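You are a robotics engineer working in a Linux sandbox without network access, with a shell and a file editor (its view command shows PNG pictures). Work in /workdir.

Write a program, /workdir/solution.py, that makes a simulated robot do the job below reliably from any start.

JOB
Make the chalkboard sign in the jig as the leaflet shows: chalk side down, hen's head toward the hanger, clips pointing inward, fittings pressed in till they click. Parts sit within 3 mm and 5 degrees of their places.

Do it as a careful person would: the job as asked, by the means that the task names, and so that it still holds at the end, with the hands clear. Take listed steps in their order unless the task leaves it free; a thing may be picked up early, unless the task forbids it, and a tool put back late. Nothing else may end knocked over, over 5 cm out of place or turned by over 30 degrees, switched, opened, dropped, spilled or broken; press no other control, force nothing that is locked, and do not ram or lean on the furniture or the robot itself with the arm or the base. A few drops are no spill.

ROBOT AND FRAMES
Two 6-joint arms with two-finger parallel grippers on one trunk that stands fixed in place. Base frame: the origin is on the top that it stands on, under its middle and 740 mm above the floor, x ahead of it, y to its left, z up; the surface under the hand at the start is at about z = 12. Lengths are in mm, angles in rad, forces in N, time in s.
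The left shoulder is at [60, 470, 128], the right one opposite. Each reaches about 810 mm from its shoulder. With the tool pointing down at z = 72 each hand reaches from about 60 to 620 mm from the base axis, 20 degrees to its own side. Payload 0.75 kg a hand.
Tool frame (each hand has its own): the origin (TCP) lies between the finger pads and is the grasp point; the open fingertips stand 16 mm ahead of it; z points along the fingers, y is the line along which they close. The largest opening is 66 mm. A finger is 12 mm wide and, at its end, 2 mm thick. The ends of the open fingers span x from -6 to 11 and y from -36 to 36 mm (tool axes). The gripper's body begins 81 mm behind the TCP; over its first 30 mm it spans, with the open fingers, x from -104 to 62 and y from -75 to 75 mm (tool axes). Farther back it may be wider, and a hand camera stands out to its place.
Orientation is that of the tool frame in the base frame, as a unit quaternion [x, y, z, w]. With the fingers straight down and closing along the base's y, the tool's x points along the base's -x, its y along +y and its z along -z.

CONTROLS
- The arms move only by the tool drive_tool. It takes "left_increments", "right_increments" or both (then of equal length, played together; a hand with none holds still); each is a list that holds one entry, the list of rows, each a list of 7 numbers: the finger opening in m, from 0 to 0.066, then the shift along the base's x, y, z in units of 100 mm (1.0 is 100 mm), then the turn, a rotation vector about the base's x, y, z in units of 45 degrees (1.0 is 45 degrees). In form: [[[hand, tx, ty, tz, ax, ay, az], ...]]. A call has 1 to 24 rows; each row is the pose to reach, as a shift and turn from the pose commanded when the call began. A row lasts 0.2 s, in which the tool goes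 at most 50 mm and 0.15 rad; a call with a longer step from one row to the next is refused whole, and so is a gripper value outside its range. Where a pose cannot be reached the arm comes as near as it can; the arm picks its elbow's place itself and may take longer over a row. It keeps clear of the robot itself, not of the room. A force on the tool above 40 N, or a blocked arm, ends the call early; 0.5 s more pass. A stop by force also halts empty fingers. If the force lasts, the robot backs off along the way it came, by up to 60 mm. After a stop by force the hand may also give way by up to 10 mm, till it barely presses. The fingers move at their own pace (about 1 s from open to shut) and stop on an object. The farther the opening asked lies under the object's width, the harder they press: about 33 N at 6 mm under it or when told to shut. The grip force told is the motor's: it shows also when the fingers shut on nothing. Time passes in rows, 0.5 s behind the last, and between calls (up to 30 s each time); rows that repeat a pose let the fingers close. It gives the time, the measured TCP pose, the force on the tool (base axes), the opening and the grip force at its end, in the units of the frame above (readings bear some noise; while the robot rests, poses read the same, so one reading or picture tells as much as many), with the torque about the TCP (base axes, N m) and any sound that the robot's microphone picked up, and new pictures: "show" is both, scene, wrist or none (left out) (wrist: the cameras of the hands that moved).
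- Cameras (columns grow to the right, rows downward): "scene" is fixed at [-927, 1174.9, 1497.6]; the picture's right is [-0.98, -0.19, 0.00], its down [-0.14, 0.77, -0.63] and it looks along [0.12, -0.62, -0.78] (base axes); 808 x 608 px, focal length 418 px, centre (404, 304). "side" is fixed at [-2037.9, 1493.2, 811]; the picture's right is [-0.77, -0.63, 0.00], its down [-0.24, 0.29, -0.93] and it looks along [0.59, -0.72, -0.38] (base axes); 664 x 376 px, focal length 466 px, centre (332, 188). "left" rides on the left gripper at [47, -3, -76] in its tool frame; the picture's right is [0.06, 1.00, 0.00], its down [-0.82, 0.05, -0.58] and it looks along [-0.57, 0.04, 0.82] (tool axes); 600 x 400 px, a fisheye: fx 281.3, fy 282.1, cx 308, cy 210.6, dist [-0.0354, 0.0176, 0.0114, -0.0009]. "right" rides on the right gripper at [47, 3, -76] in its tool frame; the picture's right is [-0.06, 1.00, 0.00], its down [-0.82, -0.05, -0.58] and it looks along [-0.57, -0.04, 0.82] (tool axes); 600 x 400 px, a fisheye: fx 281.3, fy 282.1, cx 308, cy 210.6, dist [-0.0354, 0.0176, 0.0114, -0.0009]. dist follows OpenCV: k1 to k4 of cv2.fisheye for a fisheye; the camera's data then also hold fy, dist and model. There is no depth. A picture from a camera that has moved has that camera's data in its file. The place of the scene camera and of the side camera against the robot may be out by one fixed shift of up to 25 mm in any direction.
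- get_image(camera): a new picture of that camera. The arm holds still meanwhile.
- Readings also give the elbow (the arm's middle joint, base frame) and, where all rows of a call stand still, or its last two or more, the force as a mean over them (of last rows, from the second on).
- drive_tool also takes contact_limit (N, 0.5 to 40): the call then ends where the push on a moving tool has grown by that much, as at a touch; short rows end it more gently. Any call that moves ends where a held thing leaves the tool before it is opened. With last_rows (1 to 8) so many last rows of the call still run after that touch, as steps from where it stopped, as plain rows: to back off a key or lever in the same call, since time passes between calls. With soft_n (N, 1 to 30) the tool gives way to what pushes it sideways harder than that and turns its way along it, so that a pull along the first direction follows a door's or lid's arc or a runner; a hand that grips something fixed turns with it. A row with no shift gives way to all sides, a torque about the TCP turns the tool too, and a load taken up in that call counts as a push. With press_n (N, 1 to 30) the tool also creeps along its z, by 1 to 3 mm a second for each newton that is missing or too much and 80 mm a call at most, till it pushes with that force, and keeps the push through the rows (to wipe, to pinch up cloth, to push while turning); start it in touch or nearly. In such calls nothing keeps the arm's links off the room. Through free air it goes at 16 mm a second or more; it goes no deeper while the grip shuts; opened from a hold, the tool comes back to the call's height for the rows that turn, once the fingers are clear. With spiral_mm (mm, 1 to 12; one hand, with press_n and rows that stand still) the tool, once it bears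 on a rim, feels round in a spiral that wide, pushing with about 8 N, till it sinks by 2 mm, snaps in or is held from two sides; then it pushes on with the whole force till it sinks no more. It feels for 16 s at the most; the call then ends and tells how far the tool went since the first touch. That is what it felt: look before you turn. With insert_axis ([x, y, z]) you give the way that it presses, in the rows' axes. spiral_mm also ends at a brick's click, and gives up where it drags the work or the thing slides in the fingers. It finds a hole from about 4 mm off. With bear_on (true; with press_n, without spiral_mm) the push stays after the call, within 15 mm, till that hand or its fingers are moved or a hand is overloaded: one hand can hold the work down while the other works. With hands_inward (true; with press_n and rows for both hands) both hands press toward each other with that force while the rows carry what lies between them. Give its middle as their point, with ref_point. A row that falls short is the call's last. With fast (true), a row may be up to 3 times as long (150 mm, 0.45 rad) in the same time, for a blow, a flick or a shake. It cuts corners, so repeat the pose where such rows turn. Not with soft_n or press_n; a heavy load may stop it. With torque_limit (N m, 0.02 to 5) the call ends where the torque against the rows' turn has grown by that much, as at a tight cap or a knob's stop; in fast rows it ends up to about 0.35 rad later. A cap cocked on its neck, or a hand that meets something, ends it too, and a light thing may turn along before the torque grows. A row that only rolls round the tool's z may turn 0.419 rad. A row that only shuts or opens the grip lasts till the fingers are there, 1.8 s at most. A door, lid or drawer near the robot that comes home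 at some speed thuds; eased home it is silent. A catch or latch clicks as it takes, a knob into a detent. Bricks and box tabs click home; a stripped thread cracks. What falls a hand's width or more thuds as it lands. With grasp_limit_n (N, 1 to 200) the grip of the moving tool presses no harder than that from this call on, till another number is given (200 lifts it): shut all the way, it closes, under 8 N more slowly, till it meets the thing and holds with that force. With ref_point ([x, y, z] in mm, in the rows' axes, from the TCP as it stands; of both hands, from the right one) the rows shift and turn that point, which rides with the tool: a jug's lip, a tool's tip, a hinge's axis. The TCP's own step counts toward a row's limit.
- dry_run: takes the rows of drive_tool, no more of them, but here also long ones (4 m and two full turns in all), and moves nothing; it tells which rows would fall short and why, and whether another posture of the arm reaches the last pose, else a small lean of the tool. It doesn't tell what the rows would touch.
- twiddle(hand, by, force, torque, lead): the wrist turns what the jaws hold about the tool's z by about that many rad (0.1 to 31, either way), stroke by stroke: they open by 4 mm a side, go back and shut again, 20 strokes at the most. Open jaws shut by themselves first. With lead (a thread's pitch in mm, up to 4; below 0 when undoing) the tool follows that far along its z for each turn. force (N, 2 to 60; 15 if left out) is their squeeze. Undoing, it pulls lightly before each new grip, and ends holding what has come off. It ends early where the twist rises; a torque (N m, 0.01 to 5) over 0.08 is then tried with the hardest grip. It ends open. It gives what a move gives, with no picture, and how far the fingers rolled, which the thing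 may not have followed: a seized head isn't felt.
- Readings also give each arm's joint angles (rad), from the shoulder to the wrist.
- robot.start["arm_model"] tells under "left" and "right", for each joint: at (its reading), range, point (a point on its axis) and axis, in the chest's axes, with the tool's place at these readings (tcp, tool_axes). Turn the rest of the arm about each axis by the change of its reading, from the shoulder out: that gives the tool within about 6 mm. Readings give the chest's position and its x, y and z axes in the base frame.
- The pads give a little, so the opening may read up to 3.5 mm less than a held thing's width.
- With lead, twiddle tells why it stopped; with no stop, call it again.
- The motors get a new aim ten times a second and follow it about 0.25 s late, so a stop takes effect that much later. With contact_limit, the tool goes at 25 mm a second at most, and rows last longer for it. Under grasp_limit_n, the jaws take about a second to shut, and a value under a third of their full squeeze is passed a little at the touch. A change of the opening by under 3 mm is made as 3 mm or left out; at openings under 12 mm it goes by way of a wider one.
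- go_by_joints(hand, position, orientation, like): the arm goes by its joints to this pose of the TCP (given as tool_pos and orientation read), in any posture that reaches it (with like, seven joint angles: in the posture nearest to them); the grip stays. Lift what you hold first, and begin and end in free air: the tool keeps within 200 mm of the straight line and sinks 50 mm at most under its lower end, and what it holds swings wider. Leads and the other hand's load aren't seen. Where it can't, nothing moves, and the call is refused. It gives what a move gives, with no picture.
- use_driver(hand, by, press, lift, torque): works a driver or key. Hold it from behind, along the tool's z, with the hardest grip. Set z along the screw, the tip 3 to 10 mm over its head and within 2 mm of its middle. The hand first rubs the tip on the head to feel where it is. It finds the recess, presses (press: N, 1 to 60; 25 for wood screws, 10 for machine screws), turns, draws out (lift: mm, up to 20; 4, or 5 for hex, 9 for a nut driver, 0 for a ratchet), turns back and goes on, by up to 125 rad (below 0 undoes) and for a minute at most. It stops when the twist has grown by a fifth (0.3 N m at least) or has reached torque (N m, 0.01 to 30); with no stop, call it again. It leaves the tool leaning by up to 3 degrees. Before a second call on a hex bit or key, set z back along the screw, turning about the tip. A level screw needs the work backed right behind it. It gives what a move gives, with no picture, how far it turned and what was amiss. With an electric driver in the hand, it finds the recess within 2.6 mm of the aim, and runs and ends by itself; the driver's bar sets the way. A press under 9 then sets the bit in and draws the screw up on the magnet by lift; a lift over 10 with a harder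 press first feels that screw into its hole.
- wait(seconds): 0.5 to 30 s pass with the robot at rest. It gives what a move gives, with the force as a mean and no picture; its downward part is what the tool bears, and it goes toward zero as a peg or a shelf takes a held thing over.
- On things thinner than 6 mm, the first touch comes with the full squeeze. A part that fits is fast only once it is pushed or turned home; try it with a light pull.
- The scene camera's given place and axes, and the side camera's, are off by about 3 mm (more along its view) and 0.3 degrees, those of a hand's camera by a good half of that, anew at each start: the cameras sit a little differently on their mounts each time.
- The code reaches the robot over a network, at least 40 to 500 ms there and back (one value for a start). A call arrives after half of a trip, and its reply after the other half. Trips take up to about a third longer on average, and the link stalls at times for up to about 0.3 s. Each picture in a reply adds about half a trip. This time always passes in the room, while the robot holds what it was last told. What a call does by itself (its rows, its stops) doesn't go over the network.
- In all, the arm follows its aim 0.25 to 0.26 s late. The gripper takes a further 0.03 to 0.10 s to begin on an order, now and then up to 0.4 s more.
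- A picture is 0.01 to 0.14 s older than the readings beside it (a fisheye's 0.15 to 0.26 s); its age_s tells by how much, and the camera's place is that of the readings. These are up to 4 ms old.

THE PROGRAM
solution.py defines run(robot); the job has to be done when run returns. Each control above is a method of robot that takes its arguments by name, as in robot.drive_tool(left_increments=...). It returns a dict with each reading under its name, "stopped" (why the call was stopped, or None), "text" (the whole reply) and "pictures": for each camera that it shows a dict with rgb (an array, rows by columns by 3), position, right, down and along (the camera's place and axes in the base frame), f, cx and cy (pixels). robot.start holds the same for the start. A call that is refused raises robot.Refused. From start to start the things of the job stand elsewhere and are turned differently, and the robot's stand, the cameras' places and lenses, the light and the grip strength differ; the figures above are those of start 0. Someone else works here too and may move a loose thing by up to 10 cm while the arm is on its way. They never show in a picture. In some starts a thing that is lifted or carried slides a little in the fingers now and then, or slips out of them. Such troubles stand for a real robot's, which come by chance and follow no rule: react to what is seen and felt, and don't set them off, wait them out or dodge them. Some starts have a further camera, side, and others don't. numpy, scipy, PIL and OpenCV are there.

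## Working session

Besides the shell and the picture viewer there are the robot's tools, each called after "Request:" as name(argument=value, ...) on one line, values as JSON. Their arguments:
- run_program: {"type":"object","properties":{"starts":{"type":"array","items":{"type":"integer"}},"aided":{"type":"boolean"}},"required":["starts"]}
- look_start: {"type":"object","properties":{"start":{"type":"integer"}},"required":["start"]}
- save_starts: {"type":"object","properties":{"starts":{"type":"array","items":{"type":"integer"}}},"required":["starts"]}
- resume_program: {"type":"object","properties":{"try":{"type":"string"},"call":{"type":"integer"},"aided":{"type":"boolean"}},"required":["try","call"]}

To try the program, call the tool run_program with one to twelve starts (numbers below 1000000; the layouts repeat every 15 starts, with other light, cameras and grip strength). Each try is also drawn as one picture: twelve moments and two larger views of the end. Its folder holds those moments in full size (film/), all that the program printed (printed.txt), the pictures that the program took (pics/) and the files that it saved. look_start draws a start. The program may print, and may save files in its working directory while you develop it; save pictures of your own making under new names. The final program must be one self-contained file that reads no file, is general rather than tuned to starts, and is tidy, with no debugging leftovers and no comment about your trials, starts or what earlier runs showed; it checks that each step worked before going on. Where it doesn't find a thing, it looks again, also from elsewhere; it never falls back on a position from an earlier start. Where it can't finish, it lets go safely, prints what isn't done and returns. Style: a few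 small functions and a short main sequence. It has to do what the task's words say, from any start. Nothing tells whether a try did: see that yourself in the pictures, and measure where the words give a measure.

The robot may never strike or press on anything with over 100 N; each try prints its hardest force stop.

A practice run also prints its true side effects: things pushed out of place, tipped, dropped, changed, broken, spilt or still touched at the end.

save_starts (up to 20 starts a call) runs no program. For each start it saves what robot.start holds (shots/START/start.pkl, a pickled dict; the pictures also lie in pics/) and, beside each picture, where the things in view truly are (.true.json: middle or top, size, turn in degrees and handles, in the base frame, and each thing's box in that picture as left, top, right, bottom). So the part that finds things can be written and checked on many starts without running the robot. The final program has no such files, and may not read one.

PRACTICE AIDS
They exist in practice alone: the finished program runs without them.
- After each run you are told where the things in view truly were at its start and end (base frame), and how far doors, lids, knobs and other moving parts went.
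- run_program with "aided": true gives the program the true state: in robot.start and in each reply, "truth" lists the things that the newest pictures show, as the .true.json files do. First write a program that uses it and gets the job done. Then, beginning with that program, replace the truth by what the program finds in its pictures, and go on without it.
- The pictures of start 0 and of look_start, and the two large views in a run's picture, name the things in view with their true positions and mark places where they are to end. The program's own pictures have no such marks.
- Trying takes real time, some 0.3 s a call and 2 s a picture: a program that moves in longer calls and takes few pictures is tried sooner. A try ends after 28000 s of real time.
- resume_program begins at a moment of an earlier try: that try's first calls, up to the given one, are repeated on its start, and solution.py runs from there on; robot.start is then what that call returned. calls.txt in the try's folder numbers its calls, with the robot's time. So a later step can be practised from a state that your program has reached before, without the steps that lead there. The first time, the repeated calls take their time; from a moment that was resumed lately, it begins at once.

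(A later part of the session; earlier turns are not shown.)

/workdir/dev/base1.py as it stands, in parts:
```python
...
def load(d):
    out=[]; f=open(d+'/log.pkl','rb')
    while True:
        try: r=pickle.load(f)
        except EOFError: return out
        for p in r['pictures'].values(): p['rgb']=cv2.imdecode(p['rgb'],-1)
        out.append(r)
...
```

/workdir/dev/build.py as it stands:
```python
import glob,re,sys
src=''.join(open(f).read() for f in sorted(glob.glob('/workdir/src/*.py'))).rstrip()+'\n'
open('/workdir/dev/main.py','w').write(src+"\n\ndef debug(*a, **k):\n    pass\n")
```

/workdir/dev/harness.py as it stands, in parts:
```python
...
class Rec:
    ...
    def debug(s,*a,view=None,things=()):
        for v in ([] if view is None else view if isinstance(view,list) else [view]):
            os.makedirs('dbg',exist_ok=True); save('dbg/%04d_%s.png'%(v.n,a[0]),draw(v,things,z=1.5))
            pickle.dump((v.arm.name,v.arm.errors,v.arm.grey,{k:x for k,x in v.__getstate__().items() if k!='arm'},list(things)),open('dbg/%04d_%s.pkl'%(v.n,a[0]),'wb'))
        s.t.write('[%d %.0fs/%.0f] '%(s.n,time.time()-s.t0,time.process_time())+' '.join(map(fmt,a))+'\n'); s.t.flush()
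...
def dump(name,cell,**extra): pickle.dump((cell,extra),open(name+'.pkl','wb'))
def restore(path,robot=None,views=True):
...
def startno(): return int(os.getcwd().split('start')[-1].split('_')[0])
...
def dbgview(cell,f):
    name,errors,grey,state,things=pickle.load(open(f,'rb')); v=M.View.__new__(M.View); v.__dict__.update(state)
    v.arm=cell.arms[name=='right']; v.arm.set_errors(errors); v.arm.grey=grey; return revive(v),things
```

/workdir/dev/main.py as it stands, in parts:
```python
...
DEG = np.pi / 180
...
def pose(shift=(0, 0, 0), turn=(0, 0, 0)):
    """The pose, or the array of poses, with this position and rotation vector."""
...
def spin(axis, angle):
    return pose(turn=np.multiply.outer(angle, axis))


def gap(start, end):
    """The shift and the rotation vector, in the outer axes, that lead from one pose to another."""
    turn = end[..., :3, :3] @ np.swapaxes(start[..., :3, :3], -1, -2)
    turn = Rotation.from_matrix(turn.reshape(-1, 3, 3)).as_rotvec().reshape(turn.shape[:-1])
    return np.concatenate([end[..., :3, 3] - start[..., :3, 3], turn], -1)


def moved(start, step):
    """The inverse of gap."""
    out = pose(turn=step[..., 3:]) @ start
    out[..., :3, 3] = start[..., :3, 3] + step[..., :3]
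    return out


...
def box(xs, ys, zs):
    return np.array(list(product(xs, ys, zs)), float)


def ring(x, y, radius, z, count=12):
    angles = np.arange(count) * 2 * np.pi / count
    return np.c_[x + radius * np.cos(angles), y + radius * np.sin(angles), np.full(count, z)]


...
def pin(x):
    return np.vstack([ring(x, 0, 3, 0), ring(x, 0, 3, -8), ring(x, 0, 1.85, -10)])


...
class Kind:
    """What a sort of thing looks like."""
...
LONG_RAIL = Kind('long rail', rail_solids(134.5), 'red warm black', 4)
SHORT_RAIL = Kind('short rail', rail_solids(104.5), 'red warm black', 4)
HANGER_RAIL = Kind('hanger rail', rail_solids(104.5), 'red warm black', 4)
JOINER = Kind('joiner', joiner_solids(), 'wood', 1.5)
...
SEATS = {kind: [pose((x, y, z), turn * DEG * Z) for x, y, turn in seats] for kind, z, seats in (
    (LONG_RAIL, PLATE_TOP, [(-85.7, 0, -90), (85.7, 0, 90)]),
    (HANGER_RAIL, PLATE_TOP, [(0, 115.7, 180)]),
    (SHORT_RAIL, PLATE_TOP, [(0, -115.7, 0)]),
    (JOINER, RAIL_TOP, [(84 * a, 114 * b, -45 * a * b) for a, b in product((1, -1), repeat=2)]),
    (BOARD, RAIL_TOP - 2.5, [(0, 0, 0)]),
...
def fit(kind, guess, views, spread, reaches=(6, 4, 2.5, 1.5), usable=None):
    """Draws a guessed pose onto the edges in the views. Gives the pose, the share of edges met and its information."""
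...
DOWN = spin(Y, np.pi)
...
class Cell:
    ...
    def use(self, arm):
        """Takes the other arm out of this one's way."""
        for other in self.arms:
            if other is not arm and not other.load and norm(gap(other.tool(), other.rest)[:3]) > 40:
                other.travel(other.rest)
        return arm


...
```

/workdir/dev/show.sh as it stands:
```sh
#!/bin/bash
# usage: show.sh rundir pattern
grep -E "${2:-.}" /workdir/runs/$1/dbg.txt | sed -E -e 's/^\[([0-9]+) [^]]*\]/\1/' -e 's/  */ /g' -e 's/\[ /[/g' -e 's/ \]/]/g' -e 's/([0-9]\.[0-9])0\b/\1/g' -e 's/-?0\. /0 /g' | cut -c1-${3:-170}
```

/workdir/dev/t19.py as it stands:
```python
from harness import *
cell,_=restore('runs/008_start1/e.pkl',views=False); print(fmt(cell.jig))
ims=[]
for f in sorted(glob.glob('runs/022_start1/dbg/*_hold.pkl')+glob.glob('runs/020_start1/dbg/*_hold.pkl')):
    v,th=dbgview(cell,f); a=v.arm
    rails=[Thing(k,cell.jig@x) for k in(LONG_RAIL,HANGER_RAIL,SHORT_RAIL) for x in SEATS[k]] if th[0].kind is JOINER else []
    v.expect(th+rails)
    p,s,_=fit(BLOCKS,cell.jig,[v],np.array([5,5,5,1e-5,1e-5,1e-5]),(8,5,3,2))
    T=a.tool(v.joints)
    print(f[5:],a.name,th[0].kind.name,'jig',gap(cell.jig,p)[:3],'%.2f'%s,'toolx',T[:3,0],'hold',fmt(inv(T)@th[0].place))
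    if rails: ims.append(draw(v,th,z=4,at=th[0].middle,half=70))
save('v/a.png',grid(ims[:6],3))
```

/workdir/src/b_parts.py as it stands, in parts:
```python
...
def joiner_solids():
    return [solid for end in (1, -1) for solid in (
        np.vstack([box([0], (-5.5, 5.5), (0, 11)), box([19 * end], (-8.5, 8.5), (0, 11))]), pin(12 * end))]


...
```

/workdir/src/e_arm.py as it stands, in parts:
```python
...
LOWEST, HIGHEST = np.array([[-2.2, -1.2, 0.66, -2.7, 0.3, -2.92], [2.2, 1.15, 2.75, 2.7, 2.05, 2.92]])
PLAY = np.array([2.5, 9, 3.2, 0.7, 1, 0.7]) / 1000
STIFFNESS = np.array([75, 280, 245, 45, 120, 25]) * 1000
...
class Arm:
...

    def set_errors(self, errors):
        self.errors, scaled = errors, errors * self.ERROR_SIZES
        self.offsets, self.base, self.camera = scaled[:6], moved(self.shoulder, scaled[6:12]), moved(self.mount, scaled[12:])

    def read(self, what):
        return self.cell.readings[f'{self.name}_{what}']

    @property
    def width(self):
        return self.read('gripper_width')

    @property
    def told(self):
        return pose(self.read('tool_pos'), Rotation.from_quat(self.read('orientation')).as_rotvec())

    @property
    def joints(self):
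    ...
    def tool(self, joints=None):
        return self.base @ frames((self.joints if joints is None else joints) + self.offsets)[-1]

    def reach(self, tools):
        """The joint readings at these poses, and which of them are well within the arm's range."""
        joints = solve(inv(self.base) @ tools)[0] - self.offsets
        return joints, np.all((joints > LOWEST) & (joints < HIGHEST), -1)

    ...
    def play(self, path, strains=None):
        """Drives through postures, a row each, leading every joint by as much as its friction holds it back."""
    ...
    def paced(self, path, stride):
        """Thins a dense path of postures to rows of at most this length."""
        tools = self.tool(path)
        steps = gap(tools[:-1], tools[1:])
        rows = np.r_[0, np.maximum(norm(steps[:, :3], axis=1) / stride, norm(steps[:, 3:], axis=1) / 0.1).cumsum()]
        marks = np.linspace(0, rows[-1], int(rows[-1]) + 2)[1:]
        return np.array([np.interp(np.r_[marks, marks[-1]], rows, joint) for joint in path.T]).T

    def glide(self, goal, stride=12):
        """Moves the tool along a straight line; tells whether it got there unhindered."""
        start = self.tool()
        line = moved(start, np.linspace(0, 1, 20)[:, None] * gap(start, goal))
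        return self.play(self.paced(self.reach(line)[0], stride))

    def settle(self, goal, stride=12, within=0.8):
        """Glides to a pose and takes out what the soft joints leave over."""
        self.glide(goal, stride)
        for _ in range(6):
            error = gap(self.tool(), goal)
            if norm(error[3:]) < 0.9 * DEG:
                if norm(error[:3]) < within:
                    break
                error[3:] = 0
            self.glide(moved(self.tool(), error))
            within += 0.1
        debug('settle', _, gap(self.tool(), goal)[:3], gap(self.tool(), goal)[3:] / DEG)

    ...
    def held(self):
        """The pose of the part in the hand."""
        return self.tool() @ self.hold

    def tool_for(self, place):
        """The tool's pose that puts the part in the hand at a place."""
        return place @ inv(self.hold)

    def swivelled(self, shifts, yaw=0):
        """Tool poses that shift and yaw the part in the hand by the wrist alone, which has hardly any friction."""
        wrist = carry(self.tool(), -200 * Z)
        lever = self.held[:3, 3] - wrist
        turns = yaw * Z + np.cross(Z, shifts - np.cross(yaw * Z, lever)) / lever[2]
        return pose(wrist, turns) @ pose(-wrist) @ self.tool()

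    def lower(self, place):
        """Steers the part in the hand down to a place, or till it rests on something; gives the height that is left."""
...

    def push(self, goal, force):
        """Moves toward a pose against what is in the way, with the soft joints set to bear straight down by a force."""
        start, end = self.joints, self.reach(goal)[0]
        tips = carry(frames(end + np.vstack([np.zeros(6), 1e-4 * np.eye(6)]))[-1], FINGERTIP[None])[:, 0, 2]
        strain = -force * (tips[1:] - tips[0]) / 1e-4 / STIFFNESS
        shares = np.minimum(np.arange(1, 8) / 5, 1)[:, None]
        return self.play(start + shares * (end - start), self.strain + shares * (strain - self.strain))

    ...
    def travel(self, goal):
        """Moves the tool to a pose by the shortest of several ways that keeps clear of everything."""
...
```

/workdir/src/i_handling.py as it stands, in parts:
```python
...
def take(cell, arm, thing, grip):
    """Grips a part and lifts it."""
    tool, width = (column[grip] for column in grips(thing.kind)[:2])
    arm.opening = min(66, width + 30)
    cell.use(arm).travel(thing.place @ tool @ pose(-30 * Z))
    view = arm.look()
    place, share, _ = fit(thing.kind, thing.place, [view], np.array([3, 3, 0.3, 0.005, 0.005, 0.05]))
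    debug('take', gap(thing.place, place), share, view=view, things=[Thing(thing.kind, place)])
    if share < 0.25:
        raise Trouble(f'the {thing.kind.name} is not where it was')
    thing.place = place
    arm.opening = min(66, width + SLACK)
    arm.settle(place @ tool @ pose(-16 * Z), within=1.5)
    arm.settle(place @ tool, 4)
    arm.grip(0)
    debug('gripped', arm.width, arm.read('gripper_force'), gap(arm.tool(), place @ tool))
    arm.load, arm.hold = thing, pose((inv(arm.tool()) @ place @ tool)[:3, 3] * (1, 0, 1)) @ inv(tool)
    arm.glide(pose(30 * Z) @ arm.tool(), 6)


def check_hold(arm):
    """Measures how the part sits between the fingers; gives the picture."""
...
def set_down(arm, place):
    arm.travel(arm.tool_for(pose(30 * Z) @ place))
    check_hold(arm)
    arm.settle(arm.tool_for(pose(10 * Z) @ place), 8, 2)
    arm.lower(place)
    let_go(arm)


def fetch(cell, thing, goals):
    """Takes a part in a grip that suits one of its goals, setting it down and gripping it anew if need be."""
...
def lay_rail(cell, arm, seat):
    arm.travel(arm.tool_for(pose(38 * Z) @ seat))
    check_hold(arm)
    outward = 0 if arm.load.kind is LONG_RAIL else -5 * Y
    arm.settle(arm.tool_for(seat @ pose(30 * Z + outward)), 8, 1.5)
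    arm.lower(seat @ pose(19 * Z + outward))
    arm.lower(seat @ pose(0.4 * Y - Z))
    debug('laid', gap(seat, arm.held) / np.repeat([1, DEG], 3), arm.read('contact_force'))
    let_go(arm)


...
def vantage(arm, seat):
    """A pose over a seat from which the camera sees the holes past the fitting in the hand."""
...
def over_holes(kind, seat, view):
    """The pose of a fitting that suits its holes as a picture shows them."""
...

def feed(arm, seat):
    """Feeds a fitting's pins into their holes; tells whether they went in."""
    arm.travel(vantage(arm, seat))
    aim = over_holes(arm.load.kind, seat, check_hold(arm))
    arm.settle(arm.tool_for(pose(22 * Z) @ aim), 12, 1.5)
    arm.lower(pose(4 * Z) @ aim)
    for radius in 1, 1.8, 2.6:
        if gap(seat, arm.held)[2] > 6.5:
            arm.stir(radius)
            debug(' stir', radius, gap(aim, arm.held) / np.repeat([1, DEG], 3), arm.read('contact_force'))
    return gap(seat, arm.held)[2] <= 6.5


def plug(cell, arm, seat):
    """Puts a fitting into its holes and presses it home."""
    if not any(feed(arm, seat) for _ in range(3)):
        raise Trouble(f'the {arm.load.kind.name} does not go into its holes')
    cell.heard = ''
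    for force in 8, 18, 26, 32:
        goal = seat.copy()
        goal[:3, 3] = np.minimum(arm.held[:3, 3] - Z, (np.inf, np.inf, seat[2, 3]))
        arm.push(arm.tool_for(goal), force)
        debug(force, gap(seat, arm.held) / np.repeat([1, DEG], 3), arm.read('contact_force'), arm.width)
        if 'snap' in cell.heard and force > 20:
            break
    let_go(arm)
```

```bash
cd /workdir && python3 - <<'E'
p='src/e_arm.py'; s=open(p).read()
s=s.replace("PLAY = np.array([2.5, 9, 3.2, 0.7, 1, 0.7]) / 1000","PLAY = np.array([2.5, 11, 6, 2, 4, 1.5]) / 1000")
a=s.index("    def settle("); b=s.index("    @property\n    def held")
s=s[:a]+'''    def settle(self, goal, back=14 * Z, within=0.6):
        """Comes onto a pose, always from the same side so that friction acts alike, till little is left over."""
        aim = goal
        for _ in range(6):
            end, away = self.reach(np.array([aim, pose(back) @ aim]))[0]
            away += np.where(away - end < -0.002, -0.005, 0.005)
            shares = np.array([0.7, 0.45, 0.25, 0.1, 0, 0])[:, None]
            self.play(np.vstack([self.paced(np.array([self.joints, away]), 14), end + shares * (away - end)]))
            error = gap(self.tool(), goal)
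            debug(' settle', _, -error / np.repeat([1, DEG], 3), self.read('contact_force'))
            size = norm(error * (1, 1, 0.5, 25, 25, 25))
            if size < within:
                break
            aim, within = moved(self.tool(), error * (1 if size > 1.5 else 0.7)), within + 0.08

'''+s[b:]
a=s.index("    def swivelled("); b=s.index("    def push(")
s=s[:a]+'''    def lower(self, height):
        """Lowers the part in the hand straight to a height, or till it rests on something; gives how much is left."""
        for limit in 30, 3:
            left = self.held[2, 3] - height
            if left > 0.5:
                line = pose(np.outer(np.linspace(0, -min(left, limit), 5), Z)) @ self.tool()
                self.play(self.paced(self.reach(line)[0], 2.5), self.strain)
                debug(' lower', self.held[:3, 3] - height * Z, self.read('contact_force'))
        return self.held[2, 3] - height

'''+s[b:]
open(p,'w').write(s)
p='src/i_handling.py'; s=open(p).read()
s=s.replace("""    arm.settle(place @ tool @ pose(-16 * Z), within=1.5)
    arm.settle(place @ tool, 4)
""","""    back = -15 * (place @ tool)[:3, 2]
    arm.settle(pose(back) @ place @ tool, back, 1.5)
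    arm.settle(place @ tool, back, 0.9)
""")
s=s.replace("""    arm.settle(arm.tool_for(pose(10 * Z) @ place), 8, 2)
    arm.lower(place)
""","""    arm.settle(arm.tool_for(pose(12 * Z) @ place), within=3)
    arm.lower(place[2, 3])
""")
a=s.index("    outward = 0 if"); b=s.index("    debug('laid'")
s=s[:a]+'''    back = 14 * Z - (0 if arm.load.kind is LONG_RAIL else 8) * seat[:3, 1]
    over = arm.tool_for(seat @ pose((0, 0.3, 15)))
    arm.settle(pose(back) @ over, back, 2)
    arm.settle(over, back)
    arm.lower(seat[2, 3] - 1.5)
'''+s[b:]
a=s.index("def feed("); b=s.index("def plug(")
s=s[:a]+'''def feed(arm, seat, aside):
    """Feeds a fitting's pins into their holes; tells whether they went in."""
    arm.travel(vantage(arm, seat))
    aim = pose(aside) @ over_holes(arm.load.kind, seat, check_hold(arm))
    debug('aim', aim)
    arm.settle(arm.tool_for(pose(16 * Z) @ aim))
    if arm.lower(seat[2, 3] + 4) < 1.8:
        return True
    arm.glide(pose(20 * Z) @ arm.tool())
    return False


'''+s[b:]
s=s.replace("feed(arm, seat) for _ in range(3)","feed(arm, seat, aside) for aside in (0 * X, 0 * X, *ring(0, 0, 1.2, 0, 4))")
open(p,'w').write(s)
E
python3 dev/build.py && cat > solution.py <<'E'
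import sys; sys.path.insert(0,'/workdir/dev')
from harness import *
def run(robot):
    r=Rec(robot); D=r.debug; cell,_=restore('/workdir/runs/008_start%d/f.pkl'%startno(),r,views=False)
    for kind in LONG_RAIL,HANGER_RAIL,SHORT_RAIL,JOINER:
        seats=[cell.jig@x for x in SEATS[kind]]
        for t in [t for t in cell.things if t.kind is kind]:
            arm,target=fetch(cell,t,seats+[x@spin(Z,np.pi) for x in seats if kind is JOINER]); (plug if kind is JOINER else lay_rail)(cell,arm,target)
            t.place=target; seats=[x for x in seats if norm(gap(x,target)[:3])>1]; dump('n%d'%r.n,cell)
E
sed -i 's|^    a=v.arm; cam=v.camera; T=.*|    a=v.arm; keep=a.cell.readings; cam,q=v.camera,v.joints; T=a.shoulder@frames(q)[-1]; a.cell.readings={a.name+"_gripper_width":v.opening,a.name+"_tool_pos":T[:3,3],a.name+"_orientation":Rotation.from_matrix(T[:3,:3]).as_quat()}|; s|^    _vi(v,a,dict(rgb=cv2.imdecode.*|    _vi(v,a,dict(rgb=cv2.imdecode(v.raw,-1))); a.cell.readings=keep; v.camera=cam; return v|' dev/harness.py; python3 dev/t19.py | tail -1
```

```text
022_start1/dbg/0161_hold.pkl right joiner jig [-0.04  0.94 -0.05] 0.56 toolx [0.69 0.72 0.01] hold <[ 3.4 -1.  18.5] [  90.6    0.1 -179.9]>
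```

Request:
resume_program(try="008_start1", call=75)

```text
start 1: the program crashed; ended at 655 s after 228 calls; force stops 0; side effects: sg key2 is still touched; picture: runs/025_start1/film.png
truly, at the start (base frame, mm): long rail middle [172.0, 251.0, 11.0], turned 88.0 degrees; short rail middle [257.0, 324.0, 11.0], turned -102.0 degrees; long rail middle [401.0, 362.0, 11.0], turned -92.0 degrees; hanger rail middle [481.0, 297.0, 11.0], turned 94.0 degrees; hen chalkboard middle [475.0, -285.0, 78.0], turned -90.0 degrees; bow tie joiner middle [429.0, -226.0, 11.0], turned -67.0 degrees; bow tie joiner middle [433.0, -449.0, 11.0], turned 129.0 degrees; bow tie joiner middle [184.0, -20.0, 11.0], turned -64.0 degrees; bow tie joiner middle [599.0, -338.0, 11.0], turned -136.0 degrees; retaining clip middle [276.0, -463.0, 7.0], turned -176.0 degrees; retaining clip middle [108.0, -235.0, 7.0], turned 66.0 degrees; retaining clip middle [631.0, -239.0, 7.0], turned -141.0 degrees; retaining clip middle [109.0, -174.0, 7.0], turned 100.0 degrees; picture hanger middle [420.0, -304.0, 13.0], turned -16.0 degrees; orange pumpkin slat middle [305.0, -513.0, 78.0], turned 0.0 degrees; cream pumpkin slat middle [305.0, -554.0, 78.0], turned 0.0 degrees
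truly, at the end (base frame, mm): long rail middle [264.0, 29.0, 23.0], turned -90.0 degrees; short rail middle [350.0, -87.0, 23.0], turned 0.0 degrees; long rail middle [436.0, 29.0, 23.0], turned 90.0 degrees; hanger rail middle [348.0, 146.0, 23.0], turned 180.0 degrees; hen chalkboard middle [475.0, -285.0, 78.0], turned -90.0 degrees; bow tie joiner middle [429.0, -226.0, 11.0], turned -67.0 degrees; bow tie joiner middle [266.0, -85.0, 35.0], turned -90.0 degrees; bow tie joiner middle [431.0, 142.0, 61.0], turned 92.0 degrees; bow tie joiner middle [434.0, -85.0, 35.0], turned -1.0 degrees; retaining clip middle [276.0, -463.0, 7.0], turned -176.0 degrees; retaining clip middle [108.0, -235.0, 7.0], turned 66.0 degrees; retaining clip middle [631.0, -239.0, 7.0], turned -141.0 degrees; retaining clip middle [109.0, -174.0, 7.0], turned 100.0 degrees; picture hanger middle [420.0, -304.0, 13.0], turned -16.0 degrees; orange pumpkin slat middle [305.0, -513.0, 78.0], turned 0.0 degrees; cream pumpkin slat middle [305.0, -554.0, 78.0], turned 0.0 degrees
Traceback (most recent call last):
  File "solution.py", line 8, in run
    arm,target=fetch(cell,t,seats+[x@spin(Z,np.pi) for x in seats if kind is JOINER]); (plug if kind is JOINER else lay_rail)(cell,arm,target)
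                                                                                       ~~~~~~~~~~~~~~~~~~~~~~~~~~~~~~~~~~~~~~^^^^^^^^^^^^^^^^^
  File "/workdir/dev/main.py", line 1206, in plug
    raise Trouble(f'the {arm.load.kind.name} does not go into its holes')
main.Trouble: the joiner does not go into its holes
```

```bash
cd /workdir && dev/show.sh 025_start1 'hold|laid|holes|aim|lower|NOTE|\] [0-9]+ '; grep -c settle runs/025_start1/dbg.txt; grep -c 'settle 0' runs/025_start1/dbg.txt; tail -1 runs/025_start1/dbg.txt
```

```text
11 hold [-0.02 0.23 0.58 0.24 0.11 -0.04] 0.84
15 lower [264.43 31.48 1.03] (1.3 -2.2 7.1)
16 lower [264.43 31.48 1.03] (0.5 -1.2 8.2)
16 laid [-0.25 -0.15 -0.47 -0.13 0 -0.05] (0.5 -1.2 8.2)
30 hold [-0.36 0.22 0.74 0.23 -0.27 0.07] 0.75
34 lower [436.08 32.92 1.39] (1.4 -1.1 3.9)
35 lower [436.08 32.75 1.1] (4.9 -3.4 9.3)
35 laid [0.01 -0.21 -0.4 -0.34 -0.24 -0.11] (4.9 -3.4 9.3)
50 hold [-0.01 0.24 0.55 0.19 -0.18 0.1] 0.68
55 lower [348.5 147.98 0.76] (0.7 -0.6 7.4)
56 lower [348.6 147.98 0.76] (0.4 0.0 8.5)
56 laid [-0.87 -0.01 -0.74 0.07 0.05 -0.06] (0.4 0.0 8.5)
71 hold [-0.52 0.05 0.32 -0.01 -0.11 -0.26] 0.75
78 lower [352.42 -82.08 8.29] (-1.6 6.0 2.7)
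79 lower [352.67 -83.15 5.43] (1.5 -7.4 3.0)
79 laid [1.4 0.25 3.93 -0.6 -0.56 0.04] (1.5 -7.4 3.0)
98 hold [-0.98 0 0.38 -0.01 0.56 -0.04] 0.59
98 holes [-0.5 0.5 0.] [-0.25 0.75 0.] [1.11 0.91] pitch 24.01
98 aim <[266.9 -81.7 34.] [-43.9 0 0.]>
101 lower [267.39 -81.99 0.51] (1.1 2.4 4.0)
102 lower [267.39 -81.99 0.21] (1.2 2.3 4.2)
103 8 [0.16 0.28 -0.23 -0.13 -0.3 0.4] (0.5 1.8 12.6) 37.0
104 NOTE heard: snap
104 18 [0.71 0.57 -1.7 0.17 -0.43 0.19] (2.7 5.8 21.8) 37.0
105 26 [0.54 0.5 -2.42 -0.07 -0.16 0.19] (-4.0 -6.4 24.8) 37.0
123 hold [0.05 -0.06 0.72 0.04 2.08 -0.34] 0.59
123 holes [0 -0.25 0.] [0.75 2. 0.] [1.38 1.35] pitch 26.15
123 aim <[435.6 -80.2 34.] [47.3 0 0.]>
128 lower [435.39 -79.69 3.8] (3.4 3.7 9.7)
129 lower [435.43 -79.48 3.42] (4.2 4.5 12.6)
132 hold [-0.2 0.1 0.44 0.02 0.82 -0.21] 0.66
132 holes [0 -0.25 0.] [0.25 -0.25 0.] [1.35 1.28] pitch 24.18
132 aim <[435.4 -81.3 34.] [45.1 0 0.]>
139 lower [436.71 -81.47 4.71] (6.6 5.9 13.0)
140 lower [436.93 -81.24 4.63] (5.2 4.6 14.7)
143 hold [-0.22 0 0.6 0.02 0.36 -0.11] 0.7
143 holes [0.5 0 0.] [0.5 0 0.] [1.44 1.38] pitch 24.0
143 aim <[437. -81. 34.] [45.4 0 0.]>
148 lower [436.81 -81.05 4.2] (-4.5 -2.8 7.7)
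149 lower [437.05 -80.97 4.2] (-0.4 -1.0 11.0)
152 hold [-0.19 0.01 0.4 0 0.13 0.08] 0.72
152 holes [0.25 0 0.] [0.25 0 0.] [1.44 1.34] pitch 24.0
152 aim <[435.5 -79.8 34.] [45.4 0 0.]>
155 lower [435.34 -80.03 -0.8] (0.0 0.3 3.4)
156 8 [0.12 0.59 -1.48 0.07 -0.2 -0.16] (5.8 6.8 16.2) 37.0
157 NOTE heard: snap
157 18 [-0.36 0.61 -2.37 0.18 -0.24 -0.18] (7.6 8.0 23.0) 37.0
158 26 [-0.32 0.56 -2.58 -0.01 -0.4 -0.17] (-5.6 -3.9 24.6) 37.0
178 hold [-0.43 0.14 0.36 0.01 0.25 0.04] 0.77
178 holes [-1.75 -0.25 0.] [0.5 -1. 0.] [0.85 0.91] pitch 26.15
178 aim <[432.9 146.3 34.] [-42.7 0 0.]>
182 lower [432.75 145.75 4.05] (1.8 -1.2 11.6)
183 lower [432.93 145.5 3.92] (-0.6 -0.3 14.9)
186 hold [-0.06 0.04 0.23 -0.01 0 -0.05] 0.78
186 holes [-1.5 -0.25 0.] [0.5 -1. 0.] [0.79 0.95] pitch 25.97
186 aim <[433. 146.3 34.] [-43. 0 0.]>
190 lower [432.61 146.41 3.72] (0.5 -1.7 13.3)
191 lower [432.73 146.18 3.61] (1.0 0.2 16.2)
194 hold [-0.05 0.02 0.12 -0.02 0.06 -0.02] 0.79
194 holes [-1.75 -0.25 0.] [0.25 -1. 0.] [0.82 0.91] pitch 25.97
194 aim <[433.9 146.3 34.] [-43. 0 0.]>
198 lower [433.27 146.28 3.91] (3.4 -3.2 12.0)
199 lower [433.24 146.12 3.81] (1.2 -0.4 15.7)
202 hold [-0.05 -0.01 0.12 -0.03 -0.02 0.04] 0.79
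202 holes [-1.5 -0.25 0.] [0.5 -1.25 0.] [0.82 0.88] pitch 26.14
202 aim <[433. 147.4 34.] [-43.3 0 0.]>
209 lower [432.52 147.63 3.67] (0.7 -1.1 8.7)
210 lower [432.66 147.55 3.57] (0.0 -0.8 16.0)
213 hold [-0.01 0.02 0.06 0 0.09 -0.06] 0.8
213 holes [-1.5 -0.25 0.] [0.75 -1.25 0.] [0.88 0.91] pitch 26.32
213 aim <[431.9 146.2 34.] [-43. 0 0.]>
216 lower [431.92 145.8 3.59] (3.2 -2.0 11.9)
217 lower [432.25 145.53 3.44] (2.4 -2.0 16.1)
220 hold [-0.03 -0.02 0.02 -0.03 -0.06 0.06] 0.79
220 holes [-2. -0.25 0.] [0.5 -1.25 0.] [0.87 0.85] pitch 26.5
220 aim <[432.7 145. 34.] [-42.8 0 0.]>
226 lower [432.25 145.84 3.68] (-0.3 0.2 10.5)
227 lower [432.51 145.73 3.56] (0.2 -0.8 16.1)
78
33
[227 523s/22]  lower [432.51 145.73   3.56] (0.20 -0.80 16.10)
```

```bash
cd /workdir && cat > dev/t23.py <<'E'
from harness import *
cell,_=restore('runs/008_start1/f.pkl',views=False)
def mk(a,b,l=19): return Kind('j',[s for e in (1,-1) for s in (np.vstack([box([0],(-a,a),(0,11)),box([l*e],(-b,b),(0,11))]),pin(12*e))],'wood',1.5)
K=[mk(5.5,8.5),mk(5.3,8.3),mk(5.3,8.5),mk(5.5,8.3),mk(5.3,8.3,18.8),mk(5.2,8.4,18.8)]
for f in ['025_start1/dbg/%04d_hold.pkl'%n for n in (98,123,152,178,220)]:
    v,th=dbgview(cell,'runs/'+f); a=v.arm; h=inv(a.tool(v.joints))@th[0].place; v.camera=a.camera
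    o=[]
    for k in K:
        p,s,_=fit(k,h,[v],np.array([5,1,5,.01,.03,.02])); o.append('%.1f %.1f %.2f'%(p[0,3],p[2,3],s))
    print(f[-14:],' | '.join(o))
E
python3 dev/t23.py; dev/show.sh 025_start1 'gripped|examine'; dev/show.sh 025_start1 'settle' | awk '($1>=71 && $1<=78) || ($1>=123 && $1<=147)'
```

```text
/0098_hold.pkl 2.0 20.5 0.71 | 2.9 18.6 0.78 | 2.6 19.1 0.74 | 2.5 19.5 0.73 | 3.0 18.4 0.75 | 3.1 18.2 0.75
/0123_hold.pkl 2.4 19.6 0.67 | 3.0 18.5 0.70 | 2.9 18.8 0.71 | 2.8 19.0 0.69 | 3.2 18.2 0.70 | 3.2 18.1 0.71
/0152_hold.pkl 2.0 20.7 0.75 | 2.7 19.2 0.75 | 2.3 20.0 0.74 | 2.4 19.8 0.75 | 2.7 19.2 0.76 | 2.8 19.1 0.75
/0178_hold.pkl 2.2 19.1 0.81 | 2.6 18.4 0.80 | 2.3 19.0 0.79 | 2.5 18.5 0.81 | 2.9 17.8 0.81 | 2.8 18.1 0.79
/0220_hold.pkl 2.2 19.2 0.79 | 2.7 18.3 0.80 | 2.4 18.8 0.82 | 2.5 18.5 0.80 | 2.9 17.8 0.82 | 2.8 18.0 0.82
7 gripped 37.6 28.9 [0.43 -0.07 -0.29 0 0 0.]
26 gripped 37.6 28.2 [-0.23 -0.1 -0.09 0 0 0.]
45 gripped 37.4 28.2 [0.11 0.3 -0.2 0 0 -0.]
66 gripped 37.4 28.0 [-0.2 0.31 -0.52 0 0 0.]
88 examine joiner <[437.4 -445.3 9.3] [174.5 0.2 -0.7]> 0.74
94 gripped 37.0 28.3 [0.3 0.96 0.45 0 0 -0.01]
113 examine joiner <[602.8 -334. 10.] [-90.6 -0.3 1.9]> 0.64
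119 gripped 37.0 27.6 [0.43 0.04 0.53 -0.01 0 0.]
165 examine joiner <[184.6 -18.7 8.9] [162.1 0.1 3.]> 0.75
174 gripped 37.0 28.9 [0.45 -0.37 -0.26 0 0 0.01]
72 settle 0 [0.01 -1.01 -9.61 1.03 0.17 0.09] (7.0 -25.4 -2.1)
73 settle 1 [-1.42 0.14 1.72 -0.1 0.21 -0.16] (7.5 -24.7 -2.2)
74 settle 0 [0.93 -0.75 -0.2 0 -0.11 -0.01] (7.3 -24.3 -2.3)
75 settle 1 [0.55 0.44 1. -0.33 -0.02 0.24] (7.0 -23.8 -2.3)
76 settle 2 [0.34 0.44 1.11 -0.36 -0.02 0.35] (5.4 -22.8 -2.9)
77 settle 3 [0.57 0.34 -0.69 -0.25 -0.14 0.03] (6.5 -23.3 -3.4)
124 settle 0 [1.79 -0.98 -2.33 -0.19 -0.3 0.09] (2.9 2.4 3.1)
125 settle 1 [0.88 -0.27 0.15 -0.22 -0.03 -0.04] (3.2 3.2 3.6)
126 settle 2 [-0.11 0.42 1.69 0.23 0.16 0.05] (0.9 2.1 4.1)
127 settle 3 [0.48 0.13 0.56 -0.02 0.13 0.11] (2.2 1.4 4.3)
133 settle 0 [0.14 1.18 4.38 0.54 -0.1 -0.09] (1.8 2.1 3.8)
134 settle 1 [0.06 -1.93 -0.39 -0.07 -0.11 0.09] (2.6 1.7 4.7)
135 settle 2 [-0.17 1.38 -0.66 0.14 -0.18 -0.04] (2.4 2.4 3.0)
136 settle 3 [0.46 -0.72 0.81 0.05 0.22 -0.05] (2.1 2.3 4.2)
137 settle 4 [-0.65 0.28 -2.29 0.01 0.12 -0.06] (4.3 2.9 3.4)
138 settle 5 [0.93 -0.41 0.38 -0.28 -0.02 0.11] (-0.9 -1.0 2.0)
144 settle 0 [-0.32 0.61 4.83 0.43 -0.44 -0.07] (3.4 2.2 4.4)
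145 settle 1 [0.48 -0.48 0.15 -0.17 -0.08 -0.02] (1.5 2.0 3.2)
146 settle 2 [0.09 -0.79 -1.75 -0.16 -0.08 0.08] (-6.7 -4.8 -0.1)
147 settle 3 [0 0.51 0.59 0.28 0.1 0.07] (3.0 2.1 3.7)
```

```bash
cd /workdir && sed -i 's/box(\[0\], (-5.5, 5.5), (0, 11)), box(\[19 \* end\], (-8.5, 8.5), (0, 11))/box([0], (-5.3, 5.3), (0, 11)), box([18.8 * end], (-8.3, 8.3), (0, 11))/' src/b_parts.py && python3 dev/build.py && cat > solution.py <<'E'
import sys; sys.path.insert(0,'/workdir/dev')
from harness import *
def settle(self, goal, back, bias, shares, dead, within=0.6):
        aim = goal
        for _ in range(6):
            end, away = self.reach(np.array([aim, pose(back) @ aim]))[0]
            away += np.where(away - end < -0.002, -1, 1)*np.array(bias)/1000
            self.play(np.vstack([self.paced(np.array([self.joints, away]), 14), end + np.array(shares)[:,None] * (away - end)]))
            error = gap(self.tool(), goal)
            if norm(error[3:5])<dead*DEG: error[3:5]=0
            size = norm(error * (1, 1, 0.3, 25, 25, 25))
            if size < within: break
            aim, within = moved(self.tool(), error * (1 if size > 1.5 else 0.7)), within + 0.08
        return _+1
def run(robot):
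    r=Rec(robot); D=r.debug; M.debug=lambda *a,**k:None; cell,_=restore('/workdir/runs/008_start1/f.pkl',r,views=False); rng=np.random.default_rng(0)
    F=(.7,.45,.25,.1,0,0); S=(.75,.55,.4,.28,.18,.1,.04,0,0)
    V=[(14*Z,[5]*6,F,0),(14*Z,[5]*6,F,.9),(14*Z,(6,8,20,8,20,4),S,.9),(25*Z,[6]*6,S,.9)]
    for arm,T in (cell.arms[0],pose((351,-84,70))@spin(X,-35*DEG)@DOWN),(cell.arms[0],pose((434,80,70))@spin(Y,-40*DEG)@DOWN),(cell.arms[1],pose((434,-84,70),Z*.785)@DOWN),(cell.arms[1],pose((266,-20,70))@spin(X,40*DEG)@spin(Z,1.57)@DOWN):
        cell.use(arm).travel(T); arm.hold=pose(18*Z); G=T@arm.hold
        for k,v in enumerate(V):
            A=[];N=[]
            for i in range(4):
                arm.glide(pose((*rng.uniform(-15,15,2),16))@T); N.append(settle(arm,T,*v))
                line = pose(np.outer(np.linspace(0, -7, 5), Z)) @ arm.tool(); arm.play(arm.paced(arm.reach(line)[0], 2.5)); A.append(gap(G,arm.held)[:3])
            A=np.array(A); D(arm.name,k,N,norm(A[:,:2],axis=1),A.mean(0),A.std(0))
E
```

```text
(no output)
```

Request:
resume_program(try="008_start1", call=75)

```text
start 1: the program ran to its end; ended at 956 s after 349 calls; force stops 0; side effects: none; picture: runs/026_start1/film.png
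truly, at the start (base frame, mm): long rail middle [172.0, 251.0, 11.0], turned 88.0 degrees; short rail middle [257.0, 324.0, 11.0], turned -102.0 degrees; long rail middle [401.0, 362.0, 11.0], turned -92.0 degrees; hanger rail middle [481.0, 297.0, 11.0], turned 94.0 degrees; hen chalkboard middle [475.0, -285.0, 78.0], turned -90.0 degrees; bow tie joiner middle [429.0, -226.0, 11.0], turned -67.0 degrees; bow tie joiner middle [433.0, -449.0, 11.0], turned 129.0 degrees; bow tie joiner middle [184.0, -20.0, 11.0], turned -64.0 degrees; bow tie joiner middle [599.0, -338.0, 11.0], turned -136.0 degrees; retaining clip middle [276.0, -463.0, 7.0], turned -176.0 degrees; retaining clip middle [108.0, -235.0, 7.0], turned 66.0 degrees; retaining clip middle [631.0, -239.0, 7.0], turned -141.0 degrees; retaining clip middle [109.0, -174.0, 7.0], turned 100.0 degrees; picture hanger middle [420.0, -304.0, 13.0], turned -16.0 degrees; orange pumpkin slat middle [305.0, -513.0, 78.0], turned 0.0 degrees; cream pumpkin slat middle [305.0, -554.0, 78.0], turned 0.0 degrees
truly, at the end (base frame, mm): long rail middle [172.0, 251.0, 11.0], turned 88.0 degrees; short rail middle [257.0, 324.0, 11.0], turned -102.0 degrees; long rail middle [401.0, 362.0, 11.0], turned -92.0 degrees; hanger rail middle [481.0, 297.0, 11.0], turned 94.0 degrees; hen chalkboard middle [475.0, -285.0, 78.0], turned -90.0 degrees; bow tie joiner middle [429.0, -226.0, 11.0], turned -67.0 degrees; bow tie joiner middle [433.0, -449.0, 11.0], turned 129.0 degrees; bow tie joiner middle [184.0, -20.0, 11.0], turned -64.0 degrees; bow tie joiner middle [599.0, -338.0, 11.0], turned -136.0 degrees; retaining clip middle [276.0, -463.0, 7.0], turned -176.0 degrees; retaining clip middle [108.0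, -235.0, 7.0], turned 66.0 degrees; retaining clip middle [631.0, -239.0, 7.0], turned -141.0 degrees; retaining clip middle [109.0, -174.0, 7.0], turned 100.0 degrees; picture hanger middle [420.0, -304.0, 13.0], turned -16.0 degrees; leaflet middle [634.0, 30.0, 133.0], turned -90.0 degrees; gift crate middle [210.0, 765.0, 23.0], turned -90.0 degrees
```

```bash
cd /workdir && dev/show.sh 026_start1
```

```text
22 left 0 (3 2 5 2) [0.76 1.27 0.27 0.67] [-0.56 -0.12 -7.32] [0.52 0.29 1.1]
42 left 1 (3 2 1 6) [0.92 1.08 0.23 1.16] [-0.21 -0.54 -5.05] [0.52 0.5 1.68]
63 left 2 (3 4 3 3) [0.76 0.89 0.34 1.16] [-0.36 -0.04 -5.59] [0.46 0.6 0.54]
83 left 3 (5 3 2 2) [0.74 1.05 1.68 1.08] [-0.47 0.32 -6.85] [0.8 0.66 0.65]
107 left 0 (4 4 3 4) [1.2 0.82 0.81 1.07] [-0.52 0.36 -7.42] [0.36 0.68 0.28]
130 left 1 (3 5 3 4) [0.85 1.08 0.82 0.36] [-0.46 0.08 -6.51] [0.33 0.59 0.68]
150 left 2 (4 4 2 2) [0.47 1.19 0.6 0.15] [-0.27 0.39 -7.05] [0.22 0.48 0.54]
171 left 3 (4 5 2 2) [0.65 0.71 0.84 1.05] [-0.37 -0.58 -7.12] [0.31 0.34 0.47]
194 right 0 (5 4 3 1) [0.78 0.74 0.52 1.27] [0.23 -0.2 -5.98] [0.59 0.56 0.7]
217 right 1 (6 4 4 1) [0.73 0.52 0.56 0.87] [0.66 0.05 -6.48] [0.14 0.12 0.33]
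243 right 2 (3 6 6 3) [0.53 1.56 0.41 0.52] [0.01 0.26 -6.03] [0.7 0.48 0.84]
260 right 3 (2 2 3 2) [0.33 0.33 0.33 1.01] [0.27 -0.1 -6.39] [0.4 0.31 0.81]
284 right 0 (6 4 3 2) [0.81 0.24 0.43 0.36] [-0.2 0.05 -6.74] [0.27 0.38 0.45]
308 right 1 (5 4 6 1) [0.4 1.01 0.75 0.51] [0.4 0.13 -6.33] [0.47 0.33 0.56]
330 right 2 (3 5 2 4) [0.7 0.75 0.73 0.23] [0.35 0.17 -6.49] [0.37 0.34 0.2]
349 right 3 (3 3 2 3) [0.47 0.79 0.3 0.49] [0.22 -0.21 -6.78] [0.25 0.38 0.78]
```

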